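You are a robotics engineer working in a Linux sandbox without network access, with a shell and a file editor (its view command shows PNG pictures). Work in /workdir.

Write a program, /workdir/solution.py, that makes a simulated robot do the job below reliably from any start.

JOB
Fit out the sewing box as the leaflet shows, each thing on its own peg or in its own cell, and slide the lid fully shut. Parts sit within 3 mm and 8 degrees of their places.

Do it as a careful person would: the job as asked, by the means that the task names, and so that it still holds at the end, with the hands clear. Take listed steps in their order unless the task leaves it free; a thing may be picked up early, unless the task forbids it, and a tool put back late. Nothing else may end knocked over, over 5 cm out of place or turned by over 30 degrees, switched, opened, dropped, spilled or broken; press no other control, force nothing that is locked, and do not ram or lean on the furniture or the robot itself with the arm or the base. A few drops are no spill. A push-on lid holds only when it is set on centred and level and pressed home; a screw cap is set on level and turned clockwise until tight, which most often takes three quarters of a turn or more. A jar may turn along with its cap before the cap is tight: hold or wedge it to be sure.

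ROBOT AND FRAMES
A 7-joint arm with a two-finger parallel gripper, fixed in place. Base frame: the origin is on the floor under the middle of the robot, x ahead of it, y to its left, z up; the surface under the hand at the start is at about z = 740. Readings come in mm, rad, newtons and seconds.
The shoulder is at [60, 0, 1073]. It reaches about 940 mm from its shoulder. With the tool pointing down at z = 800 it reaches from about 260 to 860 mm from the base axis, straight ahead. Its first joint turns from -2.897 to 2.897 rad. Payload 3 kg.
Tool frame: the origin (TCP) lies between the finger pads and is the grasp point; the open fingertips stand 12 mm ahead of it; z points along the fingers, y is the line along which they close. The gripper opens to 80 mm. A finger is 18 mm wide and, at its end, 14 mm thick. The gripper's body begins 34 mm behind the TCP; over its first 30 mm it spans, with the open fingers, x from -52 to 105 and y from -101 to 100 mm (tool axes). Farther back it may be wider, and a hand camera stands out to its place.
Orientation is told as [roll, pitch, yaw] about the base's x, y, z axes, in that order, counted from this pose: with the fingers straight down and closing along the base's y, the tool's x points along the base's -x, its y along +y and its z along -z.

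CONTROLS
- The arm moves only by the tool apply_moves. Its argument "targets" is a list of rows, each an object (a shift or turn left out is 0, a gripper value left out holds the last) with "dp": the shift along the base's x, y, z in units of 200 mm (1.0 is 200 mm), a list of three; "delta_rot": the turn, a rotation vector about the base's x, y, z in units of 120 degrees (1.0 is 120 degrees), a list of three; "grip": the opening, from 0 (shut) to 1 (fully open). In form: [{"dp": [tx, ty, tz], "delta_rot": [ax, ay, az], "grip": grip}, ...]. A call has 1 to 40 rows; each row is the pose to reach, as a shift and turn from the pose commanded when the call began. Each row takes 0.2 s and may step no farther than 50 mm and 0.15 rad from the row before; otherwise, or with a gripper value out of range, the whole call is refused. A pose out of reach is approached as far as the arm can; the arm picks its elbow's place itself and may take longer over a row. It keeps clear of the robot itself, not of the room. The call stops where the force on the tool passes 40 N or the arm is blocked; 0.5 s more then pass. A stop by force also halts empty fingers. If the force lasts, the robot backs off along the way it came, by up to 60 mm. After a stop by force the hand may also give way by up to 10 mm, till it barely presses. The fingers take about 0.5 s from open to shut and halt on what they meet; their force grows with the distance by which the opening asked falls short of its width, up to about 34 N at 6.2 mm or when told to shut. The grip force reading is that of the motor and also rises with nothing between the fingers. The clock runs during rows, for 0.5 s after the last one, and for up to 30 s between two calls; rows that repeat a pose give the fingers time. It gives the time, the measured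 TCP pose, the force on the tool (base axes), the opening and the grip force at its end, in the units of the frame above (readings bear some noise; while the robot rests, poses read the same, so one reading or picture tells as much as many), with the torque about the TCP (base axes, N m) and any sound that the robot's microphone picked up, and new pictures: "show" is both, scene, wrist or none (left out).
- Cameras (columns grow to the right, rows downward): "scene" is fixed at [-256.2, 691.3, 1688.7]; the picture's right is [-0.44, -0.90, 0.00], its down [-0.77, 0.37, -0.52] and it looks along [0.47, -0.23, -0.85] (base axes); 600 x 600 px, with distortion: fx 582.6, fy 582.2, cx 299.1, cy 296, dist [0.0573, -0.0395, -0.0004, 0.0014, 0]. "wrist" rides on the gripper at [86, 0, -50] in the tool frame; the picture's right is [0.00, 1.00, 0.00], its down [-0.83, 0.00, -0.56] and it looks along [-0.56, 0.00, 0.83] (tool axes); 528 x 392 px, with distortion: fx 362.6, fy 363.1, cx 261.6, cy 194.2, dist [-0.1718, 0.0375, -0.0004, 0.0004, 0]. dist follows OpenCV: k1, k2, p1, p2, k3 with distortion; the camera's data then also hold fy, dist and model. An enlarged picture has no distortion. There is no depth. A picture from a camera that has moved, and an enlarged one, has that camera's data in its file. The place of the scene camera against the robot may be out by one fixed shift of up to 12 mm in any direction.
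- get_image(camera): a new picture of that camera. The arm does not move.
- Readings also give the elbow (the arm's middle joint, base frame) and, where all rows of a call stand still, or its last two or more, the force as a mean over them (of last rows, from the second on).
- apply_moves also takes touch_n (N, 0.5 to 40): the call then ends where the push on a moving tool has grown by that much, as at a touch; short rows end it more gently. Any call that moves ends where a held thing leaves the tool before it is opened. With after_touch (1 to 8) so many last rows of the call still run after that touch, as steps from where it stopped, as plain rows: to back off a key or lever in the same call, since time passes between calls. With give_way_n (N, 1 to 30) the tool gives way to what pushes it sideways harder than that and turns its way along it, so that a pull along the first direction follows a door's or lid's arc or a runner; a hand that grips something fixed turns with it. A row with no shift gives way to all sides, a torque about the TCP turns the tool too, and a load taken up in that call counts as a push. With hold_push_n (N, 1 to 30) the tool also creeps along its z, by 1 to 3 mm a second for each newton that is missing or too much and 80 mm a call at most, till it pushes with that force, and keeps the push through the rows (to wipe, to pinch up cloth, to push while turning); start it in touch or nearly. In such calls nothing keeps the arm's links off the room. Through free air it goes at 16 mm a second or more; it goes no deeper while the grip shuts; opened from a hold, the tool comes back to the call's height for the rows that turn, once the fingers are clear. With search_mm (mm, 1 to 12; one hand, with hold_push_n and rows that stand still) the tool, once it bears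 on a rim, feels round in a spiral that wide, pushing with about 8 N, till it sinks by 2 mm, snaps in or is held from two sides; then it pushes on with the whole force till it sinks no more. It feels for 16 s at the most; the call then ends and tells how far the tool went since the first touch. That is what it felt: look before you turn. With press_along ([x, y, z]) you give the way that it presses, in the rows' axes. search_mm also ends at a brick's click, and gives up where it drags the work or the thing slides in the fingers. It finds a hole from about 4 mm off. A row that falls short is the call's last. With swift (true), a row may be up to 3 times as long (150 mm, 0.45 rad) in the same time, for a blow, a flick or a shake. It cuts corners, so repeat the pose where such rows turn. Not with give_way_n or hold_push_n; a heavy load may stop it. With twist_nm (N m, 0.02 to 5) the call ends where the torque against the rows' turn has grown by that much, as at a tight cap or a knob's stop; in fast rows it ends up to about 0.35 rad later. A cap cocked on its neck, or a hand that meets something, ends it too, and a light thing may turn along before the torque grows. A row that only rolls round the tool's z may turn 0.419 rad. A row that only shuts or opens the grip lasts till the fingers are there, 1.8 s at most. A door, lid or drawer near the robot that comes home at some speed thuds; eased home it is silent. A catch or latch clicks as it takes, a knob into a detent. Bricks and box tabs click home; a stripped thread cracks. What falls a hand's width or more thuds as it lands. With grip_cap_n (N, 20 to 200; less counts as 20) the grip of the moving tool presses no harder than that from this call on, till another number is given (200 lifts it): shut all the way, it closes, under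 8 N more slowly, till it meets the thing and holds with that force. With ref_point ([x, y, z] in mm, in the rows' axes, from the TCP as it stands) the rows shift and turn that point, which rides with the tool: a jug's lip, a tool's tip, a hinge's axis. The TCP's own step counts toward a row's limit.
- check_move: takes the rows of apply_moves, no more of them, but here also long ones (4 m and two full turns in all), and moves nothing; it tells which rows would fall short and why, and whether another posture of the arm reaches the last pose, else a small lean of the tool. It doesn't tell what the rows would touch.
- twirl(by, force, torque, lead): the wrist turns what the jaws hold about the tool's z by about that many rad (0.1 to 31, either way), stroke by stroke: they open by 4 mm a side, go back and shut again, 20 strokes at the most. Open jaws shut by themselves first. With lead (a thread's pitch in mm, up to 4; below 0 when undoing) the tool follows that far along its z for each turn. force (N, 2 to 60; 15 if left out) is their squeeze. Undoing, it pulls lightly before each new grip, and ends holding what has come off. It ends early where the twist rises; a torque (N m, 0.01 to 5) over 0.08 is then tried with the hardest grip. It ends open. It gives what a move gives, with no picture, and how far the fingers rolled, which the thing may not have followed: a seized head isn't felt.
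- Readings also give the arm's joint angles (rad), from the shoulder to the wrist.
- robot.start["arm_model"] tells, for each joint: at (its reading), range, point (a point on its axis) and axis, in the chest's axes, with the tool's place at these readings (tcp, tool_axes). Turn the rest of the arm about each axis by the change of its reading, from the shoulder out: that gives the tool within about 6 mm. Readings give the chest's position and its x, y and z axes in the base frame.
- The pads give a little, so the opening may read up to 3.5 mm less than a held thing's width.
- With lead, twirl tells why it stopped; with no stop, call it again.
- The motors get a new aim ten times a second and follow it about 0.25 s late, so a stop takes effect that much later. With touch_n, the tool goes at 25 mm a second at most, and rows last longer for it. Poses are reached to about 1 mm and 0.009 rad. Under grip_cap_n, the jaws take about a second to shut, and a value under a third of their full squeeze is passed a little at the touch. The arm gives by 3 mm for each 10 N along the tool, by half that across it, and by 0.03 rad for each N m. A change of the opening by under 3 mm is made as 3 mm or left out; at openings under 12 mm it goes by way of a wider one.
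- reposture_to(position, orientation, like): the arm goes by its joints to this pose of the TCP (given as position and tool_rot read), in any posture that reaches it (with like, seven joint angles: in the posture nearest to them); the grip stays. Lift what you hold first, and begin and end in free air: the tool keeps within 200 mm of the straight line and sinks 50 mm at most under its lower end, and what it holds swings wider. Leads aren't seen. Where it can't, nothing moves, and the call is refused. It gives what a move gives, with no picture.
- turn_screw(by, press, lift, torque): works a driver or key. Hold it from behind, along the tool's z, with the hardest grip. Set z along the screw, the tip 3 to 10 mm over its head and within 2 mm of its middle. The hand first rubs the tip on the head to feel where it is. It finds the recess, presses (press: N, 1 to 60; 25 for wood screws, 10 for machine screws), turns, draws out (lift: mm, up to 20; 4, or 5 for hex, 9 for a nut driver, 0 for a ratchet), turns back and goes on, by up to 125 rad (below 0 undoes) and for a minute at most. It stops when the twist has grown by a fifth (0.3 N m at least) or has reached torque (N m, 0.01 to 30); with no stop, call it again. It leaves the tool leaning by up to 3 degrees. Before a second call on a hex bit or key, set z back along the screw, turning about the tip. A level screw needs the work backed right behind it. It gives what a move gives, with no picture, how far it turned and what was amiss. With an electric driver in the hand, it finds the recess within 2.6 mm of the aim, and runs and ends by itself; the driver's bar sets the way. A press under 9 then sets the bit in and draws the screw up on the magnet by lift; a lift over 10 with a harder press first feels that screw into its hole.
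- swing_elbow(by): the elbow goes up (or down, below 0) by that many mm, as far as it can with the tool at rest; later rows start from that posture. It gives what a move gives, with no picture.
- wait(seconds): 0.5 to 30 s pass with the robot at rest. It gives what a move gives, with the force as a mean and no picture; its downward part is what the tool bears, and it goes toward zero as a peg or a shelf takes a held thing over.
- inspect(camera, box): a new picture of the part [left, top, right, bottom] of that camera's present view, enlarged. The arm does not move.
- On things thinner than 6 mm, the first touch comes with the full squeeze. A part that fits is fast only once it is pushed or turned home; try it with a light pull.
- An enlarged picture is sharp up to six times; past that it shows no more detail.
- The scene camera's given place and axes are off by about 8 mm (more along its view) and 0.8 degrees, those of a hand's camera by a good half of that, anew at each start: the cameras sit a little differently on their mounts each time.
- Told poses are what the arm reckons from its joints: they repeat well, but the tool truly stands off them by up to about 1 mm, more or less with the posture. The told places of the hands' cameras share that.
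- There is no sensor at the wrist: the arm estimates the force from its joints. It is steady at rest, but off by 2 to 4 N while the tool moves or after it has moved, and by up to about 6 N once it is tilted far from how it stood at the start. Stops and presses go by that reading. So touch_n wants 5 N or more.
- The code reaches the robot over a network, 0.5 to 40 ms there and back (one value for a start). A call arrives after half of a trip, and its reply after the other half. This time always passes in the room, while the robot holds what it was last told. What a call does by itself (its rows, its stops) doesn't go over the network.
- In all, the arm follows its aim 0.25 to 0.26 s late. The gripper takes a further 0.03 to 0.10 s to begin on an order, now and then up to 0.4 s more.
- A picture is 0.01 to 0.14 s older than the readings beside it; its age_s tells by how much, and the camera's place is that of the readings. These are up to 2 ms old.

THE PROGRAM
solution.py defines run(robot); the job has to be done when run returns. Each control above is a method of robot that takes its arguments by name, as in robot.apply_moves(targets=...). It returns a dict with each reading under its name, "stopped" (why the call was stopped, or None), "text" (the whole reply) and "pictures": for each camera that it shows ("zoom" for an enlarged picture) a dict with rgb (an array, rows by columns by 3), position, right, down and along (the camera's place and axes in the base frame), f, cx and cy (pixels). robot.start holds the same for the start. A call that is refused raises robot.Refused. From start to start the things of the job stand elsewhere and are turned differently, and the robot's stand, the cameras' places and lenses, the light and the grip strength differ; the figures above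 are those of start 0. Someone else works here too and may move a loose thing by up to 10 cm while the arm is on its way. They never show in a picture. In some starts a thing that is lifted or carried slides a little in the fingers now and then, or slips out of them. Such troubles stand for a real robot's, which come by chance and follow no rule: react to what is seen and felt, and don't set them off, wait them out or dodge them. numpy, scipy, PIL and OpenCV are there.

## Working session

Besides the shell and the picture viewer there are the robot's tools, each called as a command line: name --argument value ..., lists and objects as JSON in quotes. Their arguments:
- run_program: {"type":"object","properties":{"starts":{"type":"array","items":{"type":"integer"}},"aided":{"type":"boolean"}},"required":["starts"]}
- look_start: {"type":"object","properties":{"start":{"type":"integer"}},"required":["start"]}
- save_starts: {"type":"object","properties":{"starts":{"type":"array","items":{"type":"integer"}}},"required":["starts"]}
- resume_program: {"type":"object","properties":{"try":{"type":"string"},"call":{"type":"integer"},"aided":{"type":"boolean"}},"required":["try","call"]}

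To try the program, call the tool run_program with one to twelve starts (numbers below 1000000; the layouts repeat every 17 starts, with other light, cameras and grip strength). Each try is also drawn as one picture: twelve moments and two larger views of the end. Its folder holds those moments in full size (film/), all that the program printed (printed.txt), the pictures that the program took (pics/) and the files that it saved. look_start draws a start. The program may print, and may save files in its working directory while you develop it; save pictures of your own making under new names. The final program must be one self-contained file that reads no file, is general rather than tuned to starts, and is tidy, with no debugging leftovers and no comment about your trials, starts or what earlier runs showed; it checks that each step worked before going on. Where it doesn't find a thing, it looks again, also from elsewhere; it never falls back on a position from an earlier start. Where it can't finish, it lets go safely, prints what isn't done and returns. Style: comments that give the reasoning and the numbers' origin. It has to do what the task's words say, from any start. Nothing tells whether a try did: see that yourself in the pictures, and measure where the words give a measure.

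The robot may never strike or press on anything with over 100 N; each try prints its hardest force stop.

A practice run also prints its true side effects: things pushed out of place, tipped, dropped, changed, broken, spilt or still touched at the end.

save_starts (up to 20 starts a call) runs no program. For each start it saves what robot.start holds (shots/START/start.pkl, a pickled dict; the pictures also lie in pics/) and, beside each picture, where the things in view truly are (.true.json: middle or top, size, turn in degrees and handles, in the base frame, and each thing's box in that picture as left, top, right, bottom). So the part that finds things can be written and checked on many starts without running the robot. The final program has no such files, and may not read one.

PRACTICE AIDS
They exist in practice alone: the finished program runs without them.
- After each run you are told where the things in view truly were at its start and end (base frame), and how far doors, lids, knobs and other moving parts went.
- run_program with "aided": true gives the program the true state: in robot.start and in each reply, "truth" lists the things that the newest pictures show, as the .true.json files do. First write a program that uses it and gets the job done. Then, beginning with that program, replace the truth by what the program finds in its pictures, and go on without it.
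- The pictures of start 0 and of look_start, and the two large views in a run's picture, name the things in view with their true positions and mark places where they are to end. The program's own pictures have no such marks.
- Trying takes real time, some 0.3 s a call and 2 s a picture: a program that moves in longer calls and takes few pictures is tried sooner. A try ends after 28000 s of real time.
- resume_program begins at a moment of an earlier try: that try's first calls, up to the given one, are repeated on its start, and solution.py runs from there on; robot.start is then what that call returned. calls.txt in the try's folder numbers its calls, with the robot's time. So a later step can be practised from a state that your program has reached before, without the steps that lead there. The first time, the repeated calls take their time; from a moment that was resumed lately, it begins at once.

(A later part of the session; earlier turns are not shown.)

```bash
cd /workdir && cat src/d_things.py
```

```text
# ------------------------------------------------------------------ things

def stances(*rests):
    """Turns in which a thing may rest, from (roll, pitch, sweep, count): rolled so about x,
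    pitched about y, and then turned to count headings over sweep degrees."""
    return [turn(Z, sweep * i / count) @ turn(Y, pitch) @ turn(X, roll)
            for roll, pitch, sweep, count in rests for i in range(count)]


def half_turn(axis, z=0.0):
    return shift(z=z) @ turn(axis, 180) @ shift(z=-z)


class Grip:
    """A way to hold a thing: the tool's pose in the thing's frame, the width
    between the pads, and a cost that grows as the hold gets less sure."""

    def __init__(self, pose, width, cost=0.0):
        self.pose, self.width, self.cost = pose, width, cost


def pinch(point, closing, tilt, width, cost):
    """The grip with the middle of the fingertips at a point, closing along that
    heading (0 is the thing's y) and tilted so far about the closing line."""
    return Grip(shift(*point) @ turn(Z, closing) @ turn(Y, tilt) @ DOWN @ shift(z=-TIP), width, cost)


def barrel_grips(width, low, high, tilts, closings=(0,), at=(0, 0)):
    """Grips across a round body that is about that wide from low to high."""
    grips, heights = [], np.arange(low + 0.25, high, 0.5)
    axis = np.c_[np.tile(at, (len(heights), 1)), heights]
    for tilt, closing, depth in itertools.product(tilts, closings, (3.5, 5, 7, 10, 14)):
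        grip = pinch((*at, high - depth if abs(tilt) < 90 else low + depth), closing, tilt, width, 0)
        x, _, z = carry(inv(grip.pose), axis).T
        on_pad = 0.5 * ((abs(x) < 9) & (z < TIP) & (z > TIP - 18)).sum()
        if on_pad >= 3:
            grip.cost = 24 / min(on_pad, 12) - 2
            grips.append(grip)
    return grips


def waist_grips(width, waist, offsets, tilts):
    """Grips across a lying round body, at its waist or so far off it; the fingertips reach past its axis."""
    return [Grip(shift(z=waist + offset) @ turn(Y, side * tilt) @ DOWN @ shift(z=past - TIP),
                 width, 12 / past - 1.5 + offset / 3)
            for offset, tilt, side, past in itertools.product(offsets, tilts, (-1, 1), (2, 4, 7))]


def end_grips(radius, height):
    """Grips on the two flat ends of a spool, to get a lying one out of a tight spot."""
    return [Grip(shift(radius - depth, 0, height / 2) @ turn(Y, 90) @ turn(Z, 90) @ DOWN @ shift(z=-TIP),
                 height, 24 / depth) for depth in (4, 6, 9, 13)]


def divider_grips(half, offsets, ribs=()):
    """By its faces from above, or at a top corner if it stands on end.
    Lying flat it offers only its long edges, or a pair of ribs."""
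    grips = [pinch((x, 0, DIVIDER_HEIGHT - depth), closing, tilt, 5, abs(x) / 8 + 14 / depth - 1)
             for x in offsets for depth in (9, 14) for closing in (0, 180) for tilt in range(-45, 46, 15)]
    for end, side, tilt in itertools.product((-1, 1), (-1, 1), (35, 45, 55)):
        grips.append(pinch((end * (half - 16), 0, 20), 90 - 90 * side, end * side * tilt, 5, half / 10))
    for x, side, closing, tilt, past in itertools.product(
            np.linspace(-0.7, 0.7, 7) * half, (-1, 1), (0, 180), (-50, -45, -40, -20, 0, 20, 40, 45, 50), (1.6, 5)):
        # The pads' corner leads, past the plate's middle; at 1.6 mm it stays clear of what the plate lies on.
        flat = turn(X, 90 * side) @ shift(z=-DIVIDER_HEIGHT / 2)
        grip = pinch((x, 0, 9 * abs(np.sin(np.radians(tilt))) - past), closing, tilt, 0, 0)
        grips.append(Grip(inv(flat) @ grip.pose, DIVIDER_HEIGHT, 9 - past + abs(x) / 25))
    for x, side, tilt in itertools.product(ribs, (-1, 1), (35, 40, 45, 50, 60, 75, 90, 105, 120)):
        # The pads' corner leads; it stays 1 mm clear of the plate.
        point = x, -3.5 - 9 * abs(np.cos(np.radians(tilt))), 24 if tilt <= 50 else 17
        grips.append(pinch(point, 90 * side, -side * tilt, 13.5, 6))
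    return grips


def block_grips():
    """Its cell leaves no room beside it, so it is best held by two of its pins.
    Tumbled, it is taken near an edge: across, from any side, or by its faces between the pins."""
    grips = []
    for flip, tilt in itertools.product((0, 180), (-30, -15, 0, 15, 30)):
        for depth in (5, 7, 10):
            z, cost = PIN_TOP - depth, 24 / depth - 2
            grips += [pinch((0, y, z), 90 + flip, tilt, 36.2, cost + 0.5) for y in (-19, 19)]
            grips += [pinch((x, 0, z), flip, tilt, 43.2, cost + 0.5) for x in (-15.5, 15.5)]
        grips += [pinch((0, 0, 8), closing + flip, tilt, width, 0) for closing, width in ((90, 56), (0, 66))]
    for closing, half, width in ((0, 28, 66), (90, 33, 56), (180, 28, 66), (270, 33, 56)):
        ends = carry(turn(Z, closing), [(side * (half - 12), 0, BLOCK_TOP / 2) for side in (1, -1)])
        grips += [pinch(ends[int(tilt < 0)], closing, tilt, width, 2) for tilt in range(-165, 181, 15)]
        on_edge = shift(*ends[0]) @ turn(Z, closing) @ turn(Y, 90)
        grips += [Grip(on_edge @ pinch((0, 0, 0), flip, tilt, 0, 0).pose, BLOCK_TOP, 3)
                  for flip in (90, 270) for tilt in (-20, 0, 20)]
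    return grips


class Kind:
    """What a sort of thing looks like, how it may rest and how it may be held.

    rests: the stances that a search tries; the first is the usual one.
    wobble: how far (degrees, about its own axes) it may be from the nearest of them.
    twins: half turns that only its small details tell from the true pose.
    alike: turns that make no difference to it.
    above: the height from which on it has its colour.
    """

    def __init__(self, name, shape, colour, rests, wobble=7, twins=(), alike=(), above=0, grips=()):
        self.name, self.shape, self.colour, self.grips = name, shape, colour, grips
        self.wobble, self.twins, self.alike = wobble, twins, list(alike) or [np.eye(4)]
        self.core = shape.core[shape.core[:, 2] > above][:40]
        self.stances = [self.grounded(stance) for stance in stances(*rests)]
        self.usual = rests[0][3]
        self.is_round = self.usual == 1
        # For each stance a point near the middle, then a dozen more to test for colour.
        anchor = self.core[norm(self.core - self.core.mean(0), axis=1).argmin()]
        self.probes = np.array([carry(stance, np.vstack([anchor, self.core[:12]])) for stance in self.stances])

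    def grounded(self, stance):
        points = np.vstack([self.shape.edges[:, :3], self.shape.skin])
        return shift(z=-carry(stance, points)[:, 2].min()) @ stance

    def nearest(self, pose, other):
        """Of the poses that look like this one, the one turned least from the other.
        So the block's pins keep their order, and the hand makes no needless turn."""
        return min((pose @ same for same in self.alike), key=lambda p: norm(rotvec(other, p)))


UPRIGHT, LEANING = (0, 0, 0, 1), (20, 0, 360, 8)
SPOOL_RESTS = [UPRIGHT, LEANING, (44, 0, 360, 12), (70, 0, 360, 12), (90, 0, 180, 12)]
SPINS = stances((0, 0, 360, 24))
TILTS, STEEP_TILTS = [-45, -30, -22, -15, -7, 0, 7, 15, 22, 30, 45], [52, 60, 68, 75, 80, 85, 90]


def spool_kind(name, colour, flange, thread, height, lip, bore):
    either_end = SPINS + [spin @ half_turn(Y, height / 2) for spin in SPINS]
    grips = (barrel_grips(2 * flange, 0, height, TILTS) + end_grips(flange, height)
             + waist_grips(2 * flange, height / 2, (0, height / 3), STEEP_TILTS))
    return Kind(name, spool_shape(flange, thread, height, lip, bore), colour, SPOOL_RESTS,
                alike=either_end, grips=grips)


DIVIDER_TURNS = [half_turn(axis, DIVIDER_HEIGHT / 2) for axis in (X, Y, Z)]
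BOX = Kind("box", box_shape(), "brown", [(0, 0, 180, 60)], (0.1, 0.1, 1.5), [half_turn(Z)], above=20)
RACK = Kind("divider holder", rack_shape(), "wood", [(0, 0, 180, 45)], (1, 1, 2))
# The knob is off the lid's middle: only pads before and behind it keep the nose from sinking.
LID = Kind("lid", lid_shape(), "brown",
           [(0, 0, 360, 120), (0, -12, 360, 60), (0, 12, 360, 60), (-22, 0, 360, 60), (22, 0, 360, 60)],
           (4, 3, 1.5), above=3,
           grips=barrel_grips(23.8, 11.4, 22.1, range(-30, 31, 15), (90, 270), (KNOB_X, 0)))
LONG = Kind("long divider", divider_shape(LONG_HALF, (-SHORT_X, SHORT_X)), "wood",
            [(0, 0, 180, 72), (-90, 0, 180, 72), (-45, 0, 360, 120),
             *((roll, pitch, 360, 120) for roll in (0, -60, -90, -120) for pitch in (9, 18))],
            (6, 2, 1.5), DIVIDER_TURNS,
            grips=divider_grips(LONG_HALF, (0, -18, 18), (-SHORT_X, SHORT_X)))
SHORT = Kind("short divider", divider_shape(SHORT_HALF, ()), "wood",
             [(0, 0, 180, 36), (90, 0, 180, 30), (0, 90, 180, 18), (60, 0, 360, 36), (30, 0, 360, 36),
              *((roll, pitch, 360, 36) for roll in (0, 60, 90, 120) for pitch in (22, 45))], (8, 4, 4),
             alike=[np.eye(4)] + DIVIDER_TURNS, grips=divider_grips(SHORT_HALF, (0, -12, 12)))
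# Tumbled, the block may rest on a side, on its pins, or (at 132 degrees) on two pins and an edge.
BLOCK = Kind("bobbin block", block_shape(), "wood",
             [(0, 0, 180, 30), (180, 0, 180, 18),
              *((*tilts, 360, 36) for tilt in (20, 42, 65, 90, 112, 132, 156) for tilts in ((tilt, 0), (0, tilt)))], 4,
             alike=[np.eye(4), half_turn(Z)], grips=block_grips())
REELS = [spool_kind(f"{colour} reel", colour, 12.95, 12.1, 34, 2, 3.9)
         for colour in ("pink", "orange", "green", "purple")]
BOBBIN = spool_kind("bobbin", "cream", 10.1, 9.3, 11.7, 1, 3.1)
THIMBLE = Kind("thimble", thimble_shape(), "brass", [UPRIGHT, LEANING, (86, 0, 360, 24), (180, 0, 0, 1)], 7,
               [half_turn(X, 10.4)], SPINS, grips=barrel_grips(16.5, 1, 17, TILTS + list(range(135, 226, 15)))
               + waist_grips(16.5, 10, (0, 4, 8), STEEP_TILTS + [105]))
# The pads keep 30 degrees away from the tape's tab, which is at its x.
TAPE = Kind("tape measure", tape_shape(), "yellow", [UPRIGHT, LEANING, (90, 0, 180, 12)],
            grips=barrel_grips(50, 3, 15, (-45, -30, -15, -7, 0, 7, 15, 30, 45), np.r_[-60:61:10, 120:241:10]))
TAB = Shape(0.6).brick((24.8, 28), (-2.8, 2.8), (5.2, 12.8))
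CUSHION = Kind("pincushion", cushion_shape(), "red", [UPRIGHT, LEANING, (90, 0, 360, 16)], above=17,
               alike=stances((0, 0, 360, 36)), grips=barrel_grips(49.6, 0, 13.7, TILTS))


class Thing:
    def __init__(self, shape, pose):
        self.shape, self.pose = shape, pose

    @property
    def middle(self):
        return carry(self.pose, self.shape.middle)


def distance(things, points, most):
    """How far each point is from the nearest of the things, up to most."""
    flat = points.reshape(-1, 3)
    gaps, low, high = np.full(len(flat), float(most)), flat.min(0), flat.max(0)
    for thing in things:
        if norm(np.clip(thing.middle, low, high) - thing.middle) < thing.shape.radius + most:
            gaps = np.minimum(gaps, thing.shape.distance(carry(inv(thing.pose), flat), most))
    return gaps.reshape(points.shape[:-1])


class Part(Thing):
    """A thing of a known kind; its pose is None while it is not found."""

    def __init__(self, kind):
        super().__init__(kind.shape, None)
        self.kind = kind

    @property
    def can_roll(self):
        return self.kind.is_round and abs(self.pose[2, 2]) < 0.25


# --------------------------------------------------------------- searching

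# A true thing has a likeness of 0.4 to 0.8; chance fits mostly stay under 0.3.
LIKELY, SURE = 0.3, 0.42


def likeness(kind, pose, views, cover=()):
    """From 0 to 1, how well the views bear out such a thing at this pose: its edges
    are there, its colour fills it, and that colour ends at its contour."""
    edges, inside, outside = [], [], []
    for m in match_all(views, kind.shape, pose, cover, 1.0):
        # Edges of a rare direction count for more, or any two parallel lines would do.
        ways = np.rint(np.angle(m.normals @ [1, 1j]) * 4 / np.pi).astype(int) % 4
        shares = np.bincount(ways)[ways] ** -0.5
        weights = m.support() / m.view.camera.clarity
        edges.append(weights * shares / shares.mean())
        mask, core = m.view.mask(kind.colour), carry(pose, kind.core)
        inside.append(sample(mask, m.view.project(core[m.view.sees(core, cover)])) / 255)
        outside.append(1 - sample(mask, m.pixels + m.outward * (2 + m.scale))[m.outward.any(1)] / 255)
    if not edges:
        return 0.0
    edges, inside, outside = map(np.concatenate, (edges, inside, outside))
    if len(inside) < 4 or len(outside) < 5:
        return 0.0
    return edges.sum() / (len(edges) + 10) * min(1.0, inside.mean() / 0.8) * (0.45 + 0.55 * outside.mean())


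def could_rest(shape, pose, others):
    """Whether a thing at this pose is neither inside the others nor in mid-air, give or take a fit's error."""
    points = carry(pose, shape.edges[:, :3])
    borne = points[:, 2].min() < TABLE + BOARD_HEIGHT + 5 or distance(others, points - 4 * Z, 2).min() < 1
    return borne and (distance(others, points, 1) < -1.5).mean() < 0.1


def align_tab(tape, views):
    """Turn the tape measure's pose by up to 20 degrees, to where the views that face its tab show that best."""
    def fit(pose):
        matches = match_all(facing, TAB, pose, [tape], 1.0)
        return sum(m.support().sum() for m in matches) / (20 + sum(m.count for m in matches))

    facing = [view for view in views if abs(heading(carry(inv(tape.pose), view.eye) - TAB.middle)) < 80]
    tape.pose = max((tape.pose @ turn(Z, degrees) for degrees in sorted(range(-20, 21), key=abs)), key=fit)


def propose(kind, count, view, level, allowed, cover):
    """Rough poses, with scores, where one view shows something like this kind resting
    at the given level in one of its first count stances; allowed(points) limits where."""
    mask, shape, probes = view.mask(kind.colour), kind.shape, kind.probes[:count]
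    scale = view.scale(view.meet(view.centre[None], level)[0])
    size = 2 * round(4 * scale) + 1
    seeds = cv2.morphologyEx(mask, cv2.MORPH_OPEN, np.ones((3, 3)))
    seeds = (cv2.morphologyEx(seeds, cv2.MORPH_CLOSE, np.ones((size, size))) > 128) & view.valid
    stride = max(1, round(0.8 * shape.step * scale))
    pixels = np.argwhere(seeds[::stride, ::stride])[:, ::-1] * stride
    if not len(pixels):
        return []
    points = view.meet(pixels, level + shape.middle[2])
    keep = allowed(points)
    pixels = pixels[keep][view.sees(points[keep], cover)]

    def flat(offsets):
        return np.rint(offsets).astype(int) @ [1, mask.shape[1]]

    # Within a small tile of the picture, a moved thing is just a moved outline.
    tiles, found = (pixels // (64 * max(1, scale))) @ [1, 100], []
    for tile in np.unique(tiles):
        spots = pixels[tiles == tile]
        origin = spots.mean(0)
        anchors = view.meet(np.tile(origin, (count, 1)), level + probes[:, 0, 2:])
        moves = anchors - probes[:, 0]
        offsets = flat(view.project(probes[:, 1:] + moves[:, None]) - origin)
        filled = mask.take(flat(spots)[:, None] + offsets[:, None], mode="clip").mean(2) / 255
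        for i in np.nonzero(filled.max(1) > 0.7)[0]:
            pose, good = shift(*moves[i]) @ kind.stances[i], filled[i] > 0.7
            sight = unit((view.eye - carry(pose, shape.middle)) @ pose[:3, :3])
            starts, ends = view.project(carry(pose, shape.sketch(tuple(np.rint(8 * sight)))))
            ways = unit(ends - starts) @ [1, 1j]
            grain = view.grain.take(flat(spots[good])[:, None] + flat(starts - origin), mode="clip")
            score = filled[i, good] * np.maximum(-(grain * ways.conj() ** 2).real, 0).mean(1)
            best = view.meet(spots[good][[score.argmax()]], anchors[i, 2])[0]
            found.append((score.max(), shift(*(best - anchors[i])) @ pose, view))
    return found


def best_variant(kind, pose, views, cover):
    """Of the pose, its twins and the nearest plain rest, the one that fits best,
    with its likeness.  The less likely ones have to fit clearly better, and one that
    couldn't rest so counts for less; of the lid that isn't known, as the box's shape has no grooves."""
    shape, poses = kind.shape, [pose]
    if kind is LONG:
        # Its long edges fit as well when it is slid along them.
        slid = [pose @ shift(x) @ ends for x in np.arange(-40, 40, 2) for ends in (np.eye(4), half_turn(Z))]
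        best = max(slid, key=lambda p: likeness(kind, p, views[:2], cover))
        poses = [refine(shape, best, views, spread_of(1, (2, 0.5, 0.5), about=best[:3, :3]), cover)]
    poses += [refine(shape, poses[0] @ twin, views, spread_of(0.8, 30 / shape.radius), cover) for twin in kind.twins]
    score, pose = max(((likeness(kind, p, views, cover) * (0.9 if p[2, 2] < -0.5 else 1), p) for p in poses),
                      key=lambda pair: pair[0])
    up = pose[2, :3]
    rest = min((np.sign(up[2] + 1e-9) * Z, unit([up[0], up[1], 0])), key=lambda axis: angle(axis, up))
    if angle(rest, up) < 20:
        lean = unit(np.cross(pose[:3, :3] @ rest, Z)) * np.radians(angle(rest, up))
        level = nudge(pose, np.r_[0, 0, 0, lean], carry(pose, shape.middle))
        level = refine(shape, level, views, spread_of(1, (0.02, 0.02, 60 / shape.radius)), cover)
        if (level_score := likeness(kind, level, views, cover)) > 0.93 * score:
            score, pose = max(score, level_score), level
    return score * (1 if kind is LID or could_rest(shape, pose, cover) else 0.6), pose


def search(kind, views, levels, allowed, cover=(), wanted=1):
    """Poses of things of this kind in the views, as (likeness, pose), best first.
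    The unusual stances are tried only if the usual ones leave a doubt."""
    shape, found = kind.shape, []
    for count in sorted({kind.usual, len(kind.stances)}):
        rough = [guess for view in views for level in levels
                 for guess in propose(kind, count, view, level, allowed, cover)]
        rough.sort(key=lambda guess: -guess[0])
        tried = []
        for score, pose, view in rough:
            if len(tried) == 4 * (len(levels) + wanted) or score < 0.4 * rough[0][0]:
                break
            middle = carry(pose, shape.middle)
            near = [other for other in tried if norm(carry(other, shape.middle) - middle) < 0.6 * shape.radius]
            sure = [other for like, other in found if like > SURE]
            if (len(near) >= 3 or any(norm(rotvec(other, pose)) < 0.05 for other in near)
                    or any(norm(carry(other, shape.middle) - middle) < 0.6 * shape.radius for other in sure)):
                continue
            tried.append(pose)
            seeing = [v for v in views if v.sees(carry(pose, kind.core), cover).mean() > 0.4]
            seeing = sorted(seeing, key=lambda v: (v is not view, -v.scale(middle)))[:4]
            # One view leaves the distance open: the thing may stand a board's height lower.
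            sight = unit(middle - view.eye)
            across = unit(np.cross(sight, view.pose[:3, 0]))
            axes = np.c_[across, np.cross(sight, across), sight]
            pose = refine(shape, pose, seeing, spread_of((1.5, 1.5, 6), kind.wobble, axes, pose[:3, :3]), cover)
            if (distance(cover, carry(pose, kind.core), 1) < 0).mean() < 0.3 \
                    and likeness(kind, pose, seeing, cover) > LIKELY / 2:
                found = distinct(kind, found + [best_variant(kind, pose, seeing, cover)])
            if sum(like > SURE for like, _ in found) >= wanted:
                return found
    return found


def distinct(kind, found):
    """The finds, best first, without those that overlap a better one."""
    kept = []
    for score, pose in sorted(found, key=lambda pair: -pair[0]):
        others = [Thing(kind.shape, other) for _, other in kept]
        if (distance(others, carry(pose, kind.core), 3) < 2).mean() < 0.2:
            kept.append((score, pose))
    return kept


def plan_points(views, colours, z, least_area):
    """Points of the level z in big patches that most views show in these colours."""
    share = sum(view.from_above(np.maximum.reduce([view.mask(c) for c in colours]), z).astype(np.float32)
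                for view in views)
    seen = sum(view.from_above(np.full_like(view.valid, 255, np.uint8), z).astype(np.float32) for view in views)
    patches = cv2.morphologyEx(np.uint8(share > 0.6 * seen + 1), cv2.MORPH_OPEN, np.ones((5, 5)))
    _, labels, stats, _ = cv2.connectedComponentsWithStats(patches)
    big = stats[:, cv2.CC_STAT_AREA] * PLAN_STEP ** 2 > least_area
    return np.argwhere(big[labels] & (labels > 0))[:, ::-1] * PLAN_STEP - PLAN_HALF


def find_board(views, top):
    """The blue board's pose, with y away from the robot; None if too little shows."""
    points = plan_points(views, ["deep blue"], top, 12000)
    if len(points) * PLAN_STEP ** 2 < 60000:
        return None
    middle, sides, degrees = cv2.minAreaRect(np.float32(points))
    pose = shift(*middle, top - BOARD_HEIGHT) @ turn(Z, degrees + 90 * (sides[0] < sides[1]))
    return pose @ turn(Z, 180 * (pose[:2, 1] @ middle < 0))


def find_clutter(views, board):
    """Coloured heaps far bigger than any part, as 20 mm posts 60 mm high."""
    points = plan_points(views, ["pink", "yellow", "red", "green", "purple"], board[2, 3] + 30, 4000)
    clutter = Shape(1)
    for x, y in np.unique(points // 20, axis=0) * 20:
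        clutter.solid((x, x + 20), (y, y + 20), (0, 60))
    return [Thing(clutter, shift(z=board[2, 3]))] if len(points) else []


def find_leaflet(views, board):
    """The leaflet behind the board, from points of its print that two views share.
    It leans back by 30 degrees and is 420 x 310 mm; all under it counts as solid."""
    sift, points = cv2.SIFT_create(contrastThreshold=0.01), [np.zeros((0, 3))]
    marks = [(view, *sift.detectAndCompute(view.rgb, np.uint8(view.valid))) for view in views]
    for (a, a_keys, a_codes), (b, b_keys, b_codes) in itertools.combinations(marks, 2):
        pairs = cv2.BFMatcher(crossCheck=True).match(a_codes, b_codes)
        u = unit(a.meet(np.array([a_keys[p.queryIdx].pt for p in pairs]), 0) - a.eye)
        v = unit(b.meet(np.array([b_keys[p.trainIdx].pt for p in pairs]), 0) - b.eye)
        normal = np.cross(u, v)
        reach = (np.cross(b.eye - a.eye, v) * normal).sum(1) / (normal ** 2).sum(1)
        points.append((a.eye + u * reach[:, None])[(abs(unit(normal) @ (b.eye - a.eye)) < 1.2) & (reach > 50)])
    points = carry(inv(board), np.vstack(points))
    points = points[(points[:, 2] > 15) & (points[:, 1] > BOARD_HALF[1])]
    faces = [turn(Z, yaw) @ shift(y=foot) @ turn(X, -30)
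             for yaw, foot in grid(np.arange(-25, 25, 0.5), np.arange(BOARD_HALF[1], 400, 2))]
    hits = [(abs(carry(inv(face), points)[:, 1]) < 2.5).sum() for face in faces]
    if max(hits) < 10:
        return []
    face = board @ faces[np.argmax(hits)]
    # Its pale ends hardly show, but the two dark sides of the box in its last panel do.
    sides = grid([73.5, 177.5], [0], np.arange(25, 76, 5))

    def darkness(x, view):
        points = carry(face @ shift(x), sides)
        left, on, right = (sample(view.tones[..., 1], view.project(points + off * face[:3, 0]))
                           for off in (-7, 0, 7))
        return (np.minimum(left, right) - on)[view.sees(points)].sum()

    x = max(np.arange(-250, 250, 1.5), key=lambda x: sum(darkness(x, view) for view in views))
    return [Thing(Shape(1).solid((-212, 212), (-2, 150), (0, 315)), face @ shift(x))]
```

```bash
cd /workdir && cat src/e_arm.py
```

```text
# --------------------------------------------------------------------- arm

SHOULDER = np.array([60.0, 0.0, 1073.0])
OPEN = 80.0


def twist(poses):
    """The tool's turn about the upright (degrees), its lean left aside."""
    r = poses[..., :3, :3] @ DOWN[:3, :3]
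    return np.degrees(np.arctan2(r[..., 1, 0] - r[..., 0, 1], r[..., 0, 0] + r[..., 1, 1]))


def bearing(points):
    return np.degrees(np.arctan2(points[..., 1], points[..., 0] - SHOULDER[0]))


def spin(poses):
    """How far the last joint is from the middle of its range, which spans 164 degrees each way."""
    return wrap(twist(poses) - bearing(poses[..., :3, 3]) - 45)


def span(points):
    """How far out the points are from the first joint's axis."""
    return norm((points - SHOULDER)[..., :2], axis=-1)


def strain(poses):
    """A cost for how awkward each tool pose is; infinite where it is out of reach.

    By the arm's model the wrist's centre lies 207 mm behind the TCP and 88 mm toward the
    shoulder.  Upper arm (327 mm) and forearm (393 mm) keep it 205 to 719 mm from the shoulder.
    The wrist bends back by 33 degrees at most, and near straight the arm may wind it round.
    """
    def arccos(values):
        return np.degrees(np.arccos(np.clip(values, -1, 1)))

    ahead = poses[..., :3, 2]
    wrist = poses[..., :3, 3] - 207 * ahead - SHOULDER
    wrist = wrist - 88 * unit(wrist - (wrist * ahead).sum(-1, keepdims=True) * ahead)
    reach, outward = norm(wrist, axis=-1), unit(wrist * (1, 1, 0))
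    # Angles from straight up; the forearm's own axis lies 12 degrees off the line from elbow to wrist.
    forearm = arccos(wrist[..., 2] / reach) + arccos((393 ** 2 + reach ** 2 - 327 ** 2) / (786 * reach)) + 12
    bend = 180 - np.degrees(np.arctan2((ahead * outward).sum(-1), -ahead[..., 2])) - forearm
    tilt, roll, turned = arccos(-ahead[..., 2]), arccos(poses[..., 2, 1]) - 90, abs(spin(poses))
    cost = (tilt / 25) ** 2 + (roll / 12) ** 2 + 4 * (
        ramp(reach, 665, 710) + ramp(reach, 275, 220) + ramp(turned, 110, 150) + ramp(bend, 10, -25))
    return np.where((reach > 710) | (reach < 220) | (turned > 150) | (tilt > 58) | (bend < -30), np.inf, cost)


def route(start, end, stride, least_span=0):
    """Poses on the way to end, at most stride mm and 0.13 rad apart: straight, but bowed out round
    the robot to the least span.  The hand turns that way round which keeps the last joint in its range."""
    leans = [rotvec(turn(Z, twist(pose)) @ DOWN, pose) for pose in (start, end)]
    count = 1
    while True:
        poses = [start]
        for t in np.arange(1, count + 1) / count:
            point = (1 - t) * start[:3, 3] + t * end[:3, 3]
            point += unit((point - SHOULDER) * (1, 1, 0)) * max(0, least_span - span(point))
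            upright = turn(Z, bearing(point) + 45 + (1 - t) * spin(start) + t * spin(end)) @ DOWN
            poses.append(nudge(upright, np.r_[point, (1 - t) * leans[0] + t * leans[1]], np.zeros(3)))
        excess = max(max(norm((b - a)[:3, 3]) / stride, norm(rotvec(a, b)) / 0.13)
                     for a, b in itertools.pairwise(poses))
        if excess <= 1:
            return poses[1:]
        count = int(count * excess) + 1


def raised(pose, z):
    """The pose lifted to at least that height."""
    return shift(z=max(0.0, z - pose[2, 3])) @ pose


@lru_cache(maxsize=100)
def hand_points(opening, fine):
    """Points on the hand in the tool frame, and the extra room that each should get.
    Without fine only the corners are given."""
    def between(low, high, step):
        return np.linspace(low, high, int((high - low) / step) + 2 if fine else 2)

    # A finger by its z: half width, inner and outer face.  It is straight for
    # 18 mm from the tip and then bends outward to its mount.
    zs, halves, inners, outers = np.array([(-34, 11, 11, 26), (-22, 9, 10, 25), (-4, 9, 0, 15), (TIP, 9, 0, 14.3)]).T
    points = []
    for z in np.unique(np.r_[zs, between(zs[0], TIP, 2.5)]):
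        half, inner, outer = (np.interp(z, zs, values) for values in (halves, inners, outers))
        xs, ys = between(-half, half, 3), between(inner, outer, 3)
        points += [(x, s * (opening / 2 + y), z) for x, y in grid(xs, ys) for s in (-1, 1)
                   if z == TIP or abs(x) == half or y == outer]
    fingers = len(points)
    # Body, the block at its back, the camera, and the wrist above them.
    for xs, ys, zs in (((-20, 20), (-101, 101), (-50, -35)), ((-32, 32), (-103, 103), (-100, -55)),
                       ((-52, -28), (-18, 18), (-75, -45)), ((70, 100), (-22, 22), (-69, -47)),
                       ((70, 110), (-22, 22), (-100, -66)), ((-55, 55), (-55, 55), (-280, -100))):
        block = grid(between(*xs, 12), between(*ys, 12), between(*zs, 25))
        points += [p for p in block if p[0] in xs or p[1] in ys or p[2] == zs[1]]
    return np.array(points), 3.0 * (np.arange(len(points)) >= fingers)


def clearance(things, tools, opening, fine=True, most=10.0):
    """The least room, up to most, between the hand and the things at each tool pose."""
    points, extra = hand_points(round(opening), fine)
    spots = points @ tools[:, :3, :3].transpose(0, 2, 1) + tools[:, None, :3, 3]
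    return np.minimum((distance(things, spots, most + 3) - extra).min(1), most)


class Dropped(Exception):
    """The held thing has left the fingers."""


class Arm:
    """Moves by absolute tool poses, in the frame in which the wrist camera's place is told."""

    def __init__(self, robot):
        self.robot = robot
        camera_says = told_pose(robot.start["pictures"]["wrist"]) @ inv(MOUNT)
        self.offset = camera_says[:3, 3] - robot.start["position"]
        self.read(robot.start)
        self.aim = self.pose
        self.load = 0.0         # the opening read as the held thing was gripped; 0 with empty fingers
        self.stalled = False    # whether the joints couldn't follow a move

    def read(self, reply):
        self.pose = shift(*(reply["position"] + self.offset))
        self.pose[:3, :3] = Rotation.from_euler("xyz", reply["tool_rot"]).as_matrix() @ DOWN[:3, :3]
        self.opening, self.joints = reply["gripper_width"], reply["joint angles"]

    def rows(self, poses):
        return [{"dp": list((pose[:3, 3] - self.aim[:3, 3]) / 200),
                 "delta_rot": list(rotvec(self.aim, pose) / np.radians(120))} for pose in poses]

    def follow(self, poses, opening=None, **options):
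        """Go through the poses; tells whether the last one was reached without a stop."""
        while poses:
            # A row tells its turn from where the call began, so keep that under half a turn.
            count = next((i for i, p in enumerate(poses[:40]) if norm(rotvec(self.aim, p)) > 2.8), 40)
            leg, poses = poses[:count], poses[count:]
            grip = {} if opening is None else {"grip": min(opening / OPEN, 1.0)}
            reply = self.robot.apply_moves(targets=[row | grip for row in self.rows(leg)], **options)
            self.read(reply)
            if self.load and self.opening < max(0.8, self.load / 2):
                self.aim = self.pose
                raise Dropped
            miss = np.r_[self.pose[:3, 3] - leg[-1][:3, 3], rotvec(leg[-1], self.pose)]
            if reply["stopped"] or norm(miss[:3]) > 2.5 or norm(miss[3:]) > 0.025:
                self.aim = self.pose
                self.stalled |= "out of reach" in reply["text"] or "blocked" in str(reply["stopped"])
                return False
            # The next rows count from the pose commanded, which the readings only
            # scatter round: follow them slowly.
            self.aim = nudge(leg[-1], 0.25 * miss, leg[-1][:3, 3])
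        return True

    def go(self, pose, stride=20):
        return self.follow(route(self.aim, pose, stride))

    def feel(self, pose, slow=15, touch=7):
        """Go there unless something is touched; the last slow mm at 10 mm/s,
        since the arm runs on for a quarter of a second after a touch."""
        way = self.aim[:3, 3] - pose[:3, 3]
        near = shift(*(unit(way) * slow)) @ pose
        poses = route(self.aim, near, 5) + route(near, pose, 2) if norm(way) > slow else route(self.aim, pose, 2)
        return self.follow(poses, touch_n=touch)

    def rise(self, mm):
        """Straight up, gently at first."""
        start = shift(z=min(mm, 12)) @ self.aim
        return self.follow(route(self.aim, start, 5) + route(start, shift(z=mm) @ self.aim, 20))

    def grip(self, opening):
        self.load = 0.0
        self.read(self.robot.apply_moves(targets=[{"grip": min(opening / OPEN, 1.0)}]))

    def change_posture(self, control, **arguments):
        with contextlib.suppress(self.robot.Refused):
            self.read(control(**arguments))
        self.aim = self.pose

    def swing_elbow(self, mm):
        self.change_posture(self.robot.swing_elbow, by=mm)

    def unwind(self):
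        """The arm picks its own posture and can wind its 3rd and 5th joints up toward their ends,
        where no pose is reached any more.  Then go high over everything and back to the first posture."""
        if self.stalled or abs(self.joints[2]) > 1.7 or abs(self.joints[4]) > 2.1:
            start = self.robot.start
            for _ in range(int(TABLE + 340 - self.aim[2, 3]) // 40):
                self.follow([shift(z=40) @ self.aim])
            self.change_posture(self.robot.reposture_to, position=start["position"],
                                orientation=start["tool_rot"], like=start["joint angles"])
            self.stalled = False


# ---------------------------------------------------------------- planning

class Options:
    """One end of a transfer: what each grip costs at each pose that the thing may have
    there.  The costs start too low and are worked out only where they may matter."""

    def __init__(self, grips, poses, costs, obstacles, play, shunned=(), rolls=(0,)):
        """With rolls, the pads may also stand askew by so many degrees: closing, they tip the thing."""
        self.grips, self.obstacles, self.play = grips, obstacles, play
        square = np.array(poses) @ np.array([grip.pose for grip in grips])[:, None]
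        self.tools = np.hstack([square @ shift(z=TIP - 3) @ turn(X, roll) @ shift(z=3 - TIP) for roll in rolls])
        askew = np.outer([grip.width for grip in grips], np.repeat(np.abs(rolls), len(poses))) / 50
        self.plain = strain(self.tools) + np.resize(costs, askew.shape[1]) + askew
        for tool in shunned:
            apart = abs(self.tools - tool)
            self.plain += 4 * ((apart[..., :3, :3].max((2, 3)) < 0.2) & (apart[..., :3, 3].max(2) < 15))
        self.costs, self.room = self.plain.copy(), np.zeros(self.plain.shape)
        self.least = self.costs.min(1)
        self.checks = np.zeros(self.plain.shape, int)

    def prefer(self, tool):
        """Charge for turning the hand away from this pose."""
        self.plain += abs(spin(self.tools) - spin(tool)) / 15
        self.costs = self.plain.copy()

    def improve(self, g):
        """Check the best pose for this grip one step further; False if nothing is left to check."""
        best = self.costs[g].argmin()
        if self.checks[g, best] == 2:
            return False
        fine = bool(self.checks[g, best])
        cheapest = np.argsort(self.costs[g])[:50]
        some = [best] if fine else cheapest[(self.checks[g, cheapest] == 0) & np.isfinite(self.costs[g, cheapest])]
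        room = clearance(self.obstacles, self.tools[g, some], self.grips[g].width + self.play, fine)
        crowding = np.where(room > 0.4, 12 / np.clip(room, 0.4, 8) - 1.5, np.inf)
        self.room[g, some], self.costs[g, some] = room, self.plain[g, some] + crowding
        self.checks[g, some] += 1
        self.least[g] = self.costs[g].min()
        return True


class Plan:
    """The cheapest grip that suits all ends; for each end the index of the thing's
    pose, the tool's pose and the room round the hand.  Its cost is infinite if none does."""

    def __init__(self, *ends):
        grips = ends[0].grips
        own = np.array([grip.cost for grip in grips])
        while True:
            totals = own + sum(end.least for end in ends)
            g = totals.argmin()
            if np.isinf(totals[g]) or not any(end.improve(g) for end in ends):
                break
        self.cost, self.grip = totals[g], grips[g]
        self.picks = [end.costs[g].argmin() for end in ends]
        self.tools = [end.tools[g, i] for end, i in zip(ends, self.picks)]
        self.rooms = [end.room[g, i] for end, i in zip(ends, self.picks)]
```

```bash
cd /workdir && cat src/f_bench.py
```

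```text
# ------------------------------------------------------------------- bench

class Stuck(Exception):
    """The job can't go on; the text tells why."""


def aimed(point, yaw, pitch, far):
    """The tool pose that puts a point in the middle of the wrist picture, so far away."""
    return shift(*point) @ turn(Z, yaw) @ turn(Y, pitch) @ DOWN @ shift(*-carry(MOUNT, far * Z))


def best_of(found):
    return max(found, key=lambda pair: pair[0])


class Bench:
    """What is known of the table and the things on it, and the ways to look and move there."""

    def __init__(self, robot, box, lid, others):
        self.robot, self.arm, self.camera, self.scene = robot, Arm(robot), Camera(), Camera()
        self.box, self.lid, self.parts = box, lid, [box, lid, *others]
        self.board = None
        self.ground, self.leaflet, self.clutter = [], [], []
        self.held, self.hold = None, None       # the part in the fingers and its pose in the tool frame

    def known(self, *but):
        """The parts that stand somewhere known; one in the fingers doesn't count."""
        return [part for part in self.parts if part.pose is not None and part not in (self.held, *but)]

    def things(self, *but):
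        return self.known(*but) + self.leaflet + self.clutter

    def obstacles(self, *but):
        return self.ground + self.things(*but)

    def cover(self, *but):
        """All that may hide something; the lid is milky enough to count."""
        return self.known(*but) + self.leaflet + [self.held] * (self.held not in (None, *but))

    def in_box(self, points, margin=0):
        """Which points are in, over or within the margin of the box."""
        return (abs(carry(inv(self.box.pose), points)[..., :2]) - margin < (118, 75.5)).all(-1)

    def on_table(self, points):
        """Which points lie where a part may be: on the table, within 16 cm of the board."""
        x, y, _ = carry(inv(self.board), points).T
        return (abs(x) < BOARD_HALF[0] + 160) & (y > -BOARD_HALF[1] - 50) & (y < BOARD_HALF[1] + 160)

    # ---- moving

    def has_room(self, tools, mm, fine=False):
        """At which tool poses the open hand and its load have so much room."""
        obstacles = self.obstacles()
        room = clearance(obstacles, tools, OPEN, fine, mm)
        if self.held:
            load = np.array([carry(tool @ self.hold, self.held.shape.skin) for tool in tools])
            room = np.minimum(room, distance(obstacles, load, mm).min(1))
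        return room >= mm

    def travel(self, goal, opening=None):
        """Up, across and down to a pose, as low as leaves 12 mm of room; tells whether it got there.
        If the arm's posture is in the way, it is tried once more from a fresh one."""
        arm = self.arm
        for _ in range(2):
            arm.unwind()
            least_span = min(480, span(arm.aim[:3, 3]), span(goal[:3, 3]))
            for high in max(arm.aim[2, 3], goal[2, 3]) + np.arange(0, 400, 20):
                start, end = raised(arm.aim, high), raised(goal, high)
                tools = np.array(route(start, end, 15, least_span))
                if self.has_room(tools, 12).all() and self.has_room(tools, 12, fine=True).all():
                    break
            stride, poses = 30 if self.held else 45, []
            for a, b in itertools.pairwise([arm.aim, start, end, goal]):
                if not np.allclose(a, b):
                    # The arm lags behind: a repeated row keeps it from cutting the corner.
                    poses += route(a, b, stride, least_span) + [b]
            arrived = arm.follow(poses, opening)
            if not arm.stalled:
                break
        return arrived

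    # ---- looking

    def snap(self):
        view = View(self.robot.get_image(camera="wrist")["pictures"]["wrist"], self.camera, self.arm.opening)
        if self.held:
            self.held.pose = view.tool @ self.hold
        return view

    def view_from(self, goal):
        self.travel(goal, None if self.held else OPEN)
        return self.snap()

    def overview(self, point, yaw, pitch, far):
        """A view from high above, with less pitch where the arm couldn't reach so far."""
        goals = np.array([aimed(point, yaw, less, far) for less in np.arange(pitch, -30, -3)])
        return self.view_from(goals[np.maximum(strain(goals), 6).argmin()])

    def survey(self, swing=0):
        """Two rows of four views that overlap and cover the board and 15 cm round it."""
        yaw = heading(self.board[:3, 1]) + swing
        spots = [(x, -80, 30, 340) for x in (345, 115, -115, -345)]
        spots += [(x, 170, 25, 370) for x in (-345, -115, 115, 345)]
        return [self.overview(carry(self.board, (x, y, 5)), yaw, pitch, far) for x, y, pitch, far in spots]

    def look_at(self, points, far, cover, count=2):
        """Views of these points from different sides, chosen to hide little of them."""
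        centre, views = points.mean(0), []
        goals = np.array([aimed(centre, yaw, pitch, far * factor) for yaw, pitch, factor
                          in grid(np.arange(0, 360, 20), (-20, -5, 10, 25), (1, 1.4))])
        eyes = (goals @ MOUNT)[:, :3, 3]
        costs = strain(goals) + 6 * (norm(eyes - centre, axis=1) / far - 1)
        costs[~self.has_room(goals, 20)] = np.inf
        for thing in cover:
            if norm(thing.middle - centre) < thing.shape.radius + 100:
                back = inv(thing.pose)
                costs += [15 * thing.shape.hides(carry(back, points), carry(back, eye)).mean() for eye in eyes]
        # Long edges tell nothing along their length, so the views have to differ across a thing.
        extent = np.cov(points.T, bias=True) + 80 * np.eye(3)
        sights = unit((eyes - centre) @ np.linalg.cholesky(inv(extent)))
        while len(views) < count and np.isfinite(costs.min()):
            best = (costs + abs(spin(goals) - spin(self.arm.aim)) / 60).argmin()
            views.append(self.view_from(goals[best]))
            costs += 12 * ramp(sights @ sights[best], np.cos(0.8), np.cos(0.25))
        return views

    def look_at_part(self, part):
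        points = carry(part.pose, part.kind.core[:16])
        return self.look_at(points, 145 + 0.9 * part.shape.radius, self.cover(part))

    def find(self, part, views, near=None, radius=np.inf, wanted=1):
        """Where in the views this part may be, as (likeness, pose), best first."""
        others, cover, top = self.things(part), self.cover(part), self.board[2, 3] + BOARD_HEIGHT

        def allowed(points, inside=False):
            close = True if near is None else norm((points - near)[:, :2], axis=1) < radius
            right_side = True if part in (self.box, self.lid) else self.in_box(points) == inside
            return close & right_side & self.on_table(points) & (distance(others, points, 1) > 0)

        found = search(part.kind, views, [top - 3], allowed, cover, wanted)
        if near is not None and part is self.lid:
            found += search(part.kind, views, [top + SILL + 4], allowed, cover)
        elif near is not None and part is not self.box and self.in_box(near, 40):
            # In the box it may lie on the floor, on the block or on top of a peg; a big thing on the rim too.
            levels = top + np.linspace(FLOOR, RIM if part.shape.radius > 40 else PEG_TOP, 3)
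            found += search(part.kind, views, levels, lambda points: allowed(points, True), cover)
        return distinct(part.kind, found)

    def fit(self, part, views):
        """The part's likeness and pose in the views, if it is about where it is thought to be."""
        cover, spread = self.cover(part), spread_of(1.5, min(4, 90 / part.shape.radius))
        return best_variant(part.kind, refine(part.shape, part.pose, views, spread, cover), views, cover)

    def confirm(self, part, views):
        """The fit of a pose that came from other views, and so is no chance fit of these.  In the
        box that earns it a bonus: among its own colours a true thing shows a likeness of only 0.25."""
        score, pose = self.fit(part, views)
        return score * (1.35 if part not in (self.box, self.lid) and self.in_box(part.middle) else 1), pose

    def guesses(self, part):
        """Places where the part may be, from ever wider searches."""
        if part.pose is not None:
            last = np.r_[part.middle[:2], self.board[2, 3]]
            yield part.pose
            if part is not self.box and self.in_box(last, 10):
                # What falls over the box stays near, but its walls hide much.
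                around = last + grid([-25, 25], [-25, 25], [FLOOR + 20])
                views = self.look_at(around, 170 + part.shape.radius, self.cover(part), 3)
                yield from [pose for _, pose in self.find(part, views, last, 55)[:3]]
            yield from [pose for _, pose in self.find(part, self.look_at(last[None], 300, []), last)[:2]]
        for swing in (90, 0):
            yield from [pose for _, pose in self.find(part, self.survey(swing))[:3]]
            if part is not self.box:
                views = self.look_at(self.box.middle[None], 230 + swing / 2, [], 3)
                yield from [pose for _, pose in self.find(part, views, self.box.middle, 140)[:2]]

    def locate(self, part):
        """Measure a part from close by, after searching for it if need be.
        Gives the views that show it; none if it isn't found."""
        before = np.eye(4) if part.pose is None else part.pose
        for guess in self.guesses(part):
            part.pose = guess
            views, expected = self.look_at_part(part), part.middle
            if part is not self.box and self.in_box(expected):
                self.track(self.box, views)
            found = [self.confirm(part, views)] + ([self.fit_base(part, views)] if part is self.box else [])
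            if best_of(found)[0] < 0.6:
                found += self.find(part, views, expected, 25 + 0.3 * part.shape.radius)
            if best_of(found)[0] < LIKELY:
                found += self.find(part, views, expected)
            score, pose = best_of(found)
            if score > LIKELY and norm(carry(pose, part.shape.middle) - expected) > 25:
                part.pose = pose
                views = self.look_at_part(part)
                score, pose = self.confirm(part, views)
            if score > LIKELY:
                part.pose = part.kind.nearest(pose, before)
                return views
        part.pose = None
        return []

    def find_tab(self, tape, views):
        """Turn the tape measure's pose so that x points to its metal tab; False if that doesn't
        show.  The tab is a gap in the yellow of the case, in views that face it."""
        tab, spins = grid([25.7, 27], [-2.2, 0, 2.2], [6.5, 9, 11.5]), stances((0, 0, 360, 180))
        votes, seen = np.zeros((2, len(spins)))

        def tally(views):
            for view, (i, spun) in itertools.product(views, enumerate(spins)):
                pose = tape.pose @ spun
                eye = carry(inv(pose), view.eye)
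                if abs(heading(eye - tab[0])) < 50:
                    points = carry(pose, tab[tape.shape.hides(tab, 2 * tab[0] - eye, 1)])
                    pixels = view.project(points[view.sees(points, self.cover())])
                    votes[i] += (1 - 2 / 255 * sample(view.mask("yellow"), pixels)).sum()
                    seen[i] += len(pixels)
            return views

        def face(i):
            flank = carry(tape.pose @ spins[i], [(18.2, -17.5, 4), (25.2, 0, 4), (18.2, 17.5, 4)])
            return tally(self.look_at(flank, 160, self.cover(), 1))

        views = list(tally(views))
        for i in (0, 60, 120, 30, 90, 150, *range(15, 180, 30)):
            if votes.max() < 4 and seen[i] < 4:
                views += face(i)
        views += face(votes.argmax())
        tape.pose = tape.pose @ spins[votes.argmax()]
        align_tab(tape, views)
        return votes.max() >= 4

    def fit_base(self, base, views):
        """Likeness and pose of the box, the block or the holder, which are light and get shoved a little.
        Rightly placed, the box has a likeness of about 0.65, but slid along its walls still up to 0.5."""
        cover, fits = self.cover(base), []
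        shoves = sorted(grid(*[range(-21, 22, 7)] * 2), key=norm) if base is self.box else [(0, 0)]
        for mm, shove, handicap in ((1.2, (0, 0), 1), *((3, shove, 0.9) for shove in shoves)):
            spread = spread_of((mm, mm, 0.4), (0.02, 0.02, mm / 3))
            pose = refine(base.shape, base.pose @ shift(*shove), views, spread, cover)
            fits.append((handicap * likeness(base.kind, pose, views, cover), pose))
            if len(fits) > 1 and best_of(fits)[0] > 0.55:
                break
        return best_of(fits)

    def track(self, part, views):
        """Follow a base; tells whether the views show it near where it was.  The block is half hidden."""
        score, pose = self.fit_base(part, views)
        seen = score > (SURE if part is self.box else 0.2)
        if seen:
            self.move(part, pose)
        return seen

    def move(self, base, pose):
        """Note a new pose of a base; what is in the box has gone along."""
        change = pose @ inv(base.pose)
        for part in self.known(base) if base is self.box else []:
            if self.in_box(part.middle):
                part.pose = change @ part.pose
        base.pose = pose

    def relocate(self, base):
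        """Measure a base anew, wherever it is now."""
        before = base.pose
        found = self.locate(base)
        after, base.pose = base.pose, before
        if not found:
            raise Stuck(f"the {base.kind.name} is no longer in sight")
        self.move(base, after)

    def follow_bases(self, bases, views):
        for base in bases:
            if not self.track(base, views):
                self.relocate(base)

    def watch_box(self):
        """An enlarged view of the box from the fixed camera."""
        whole = View(self.robot.start["pictures"]["scene"], self.scene)
        middle, half = whole.project(self.box.middle) - MARGIN, 190 * whole.scale(self.box.middle)
        corners = np.clip(np.r_[middle - half, middle + half], 0, whole.rgb.shape[0] - 2 * MARGIN)
        reply = self.robot.inspect(camera="scene", box=[int(c) for c in corners])
        return View(reply["pictures"]["zoom"], self.scene)

    def box_marks(self, watch):
        """Points, 4 mm apart, at which a watch shows the box's wood or what is in it."""
        points = carry(self.box.pose, grid(np.arange(-135, 136, 4), np.arange(-92, 93, 4), [DIVIDER_HEIGHT]))
        warm = np.maximum.reduce([watch.mask(colour) for colour in ("brown", "wood", "red", "yellow")])
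        return points[sample(cv2.dilate(warm, np.ones((5, 5))), watch.project(points)) > 128]

    def clear_watch(self):
        """A watch that shows a fair share of the box's 2400 marks; the elbow may have to get out of the way."""
        for mm in (-70, -70, 300):
            if len(self.box_marks(watch := self.watch_box())) > 600:
                return watch
            self.arm.swing_elbow(mm)
        return self.watch_box()

    def box_shift(self, before, after):
        """The way that the box has gone between two watches, by matching its marks.
        The fixed camera is off by a centimetre or two, but that doesn't change."""
        points = self.box_marks(before)
        tones = sample(before.tones, before.project(points))

        def unlike(way):
            moved = sample(after.tones, after.project(points + way))
            return np.minimum(norm(moved - tones, axis=1), 3).sum()

        rough = min(grid(*[np.arange(-100, 101, 4)] * 2, [0]), key=unlike)
        way = min(rough + grid(*[np.arange(-3, 4)] * 2, [0]), key=unlike)
        return way * (unlike(way) < 0.8 * unlike(np.zeros(3)))

    # ---- taking stock

    def rough_board(self):
        """The board as the fixed camera shows it, good to about 3 cm."""
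        picture = self.robot.start["pictures"]["scene"]
        for yaw in (0, 40, -80):
            if yaw:     # the arm may have hidden it
                self.arm.go(shift(*SHOULDER) @ turn(Z, yaw) @ shift(*-SHOULDER) @ self.arm.aim)
                picture = self.robot.get_image(camera="scene")["pictures"]["scene"]
            self.scene.balance([picture])
            board = find_board([View(picture, self.scene)], TABLE + BOARD_HEIGHT)
            if board is not None:
                return board
        raise Stuck("the blue board is not in sight")

    def find_box(self, views):
        """Find the box, and on it calibrate the wrist camera."""
        top = self.board[2, 3] + BOARD_HEIGHT
        rough = [guess for view in views for guess in propose(BOX, BOX.usual, view, top, self.on_table, ())]
        for _, pose, _ in sorted(rough, key=lambda guess: -guess[0])[:3]:
            middle = carry(pose, BOX.shape.middle)
            around = [self.overview(middle, bearing(middle) + yaw, pitch, 290)
                      for yaw, pitch in ((-75, 5), (-40, 35), (0, -10), (45, 30), (90, 0), (130, 25))]
            # Views with the box off their middle keep its heading apart from the camera's roll.
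            around += [view for view in views if view.sees(carry(pose, BOX.shape.edges[:, :3])).mean() > 0.4]
            fits = []
            for start in (pose, pose @ half_turn(Z)):       # only the low sill tells its ends apart
                self.camera.error = np.eye(4)
                fitted = calibrate(self.camera, BOX.shape, calibrate(self.camera, BOX.shape, start, around), around)
                fits.append((likeness(BOX, fitted, around), (fitted, self.camera.error)))
            score, (pose, self.camera.error) = best_of(fits)
            # A good camera gives 0.67 here, and half of that with the ends mistaken.
            if score > 0.37:
                self.camera.clarity = min(1.0, score / 0.67) ** 1.3
                return pose
        raise Stuck("the sewing box is not in sight")

    def take_stock(self):
        """Find everything before anything is moved, so that the hand can keep clear of it."""
        self.board = self.rough_board()
        views = self.survey()
        self.camera.balance([{"rgb": view.rgb} for view in views])
        self.box.pose = self.find_box(views)
        self.board = find_board(views, self.box.pose[2, 3])
        if self.board is None:
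            raise Stuck("the blue board is not in sight")
        table = Shape(1).solid((-900, 900), (-600, 600), (-200, 0))
        self.ground = [Thing(board_shape(), self.board), Thing(table, self.board)]
        self.leaflet, self.clutter = find_leaflet(views[4:], self.board), find_clutter(views, self.board)
        # Big things first: they hide the small ones.
        kinds = sorted({part.kind for part in self.parts[1:]},
                       key=lambda kind: (kind is not RACK, -kind.shape.radius, kind.name))
        sure = [self.box]
        for kind in kinds:
            parts = [part for part in self.parts if part.kind is kind]
            for part, (score, pose) in zip(parts, self.find(parts[0], views, wanted=len(parts))):
                part.pose = pose
                sure += [part] * bool(score > SURE)
        for part in self.parts:
            if part not in sure:
                self.locate(part)
```

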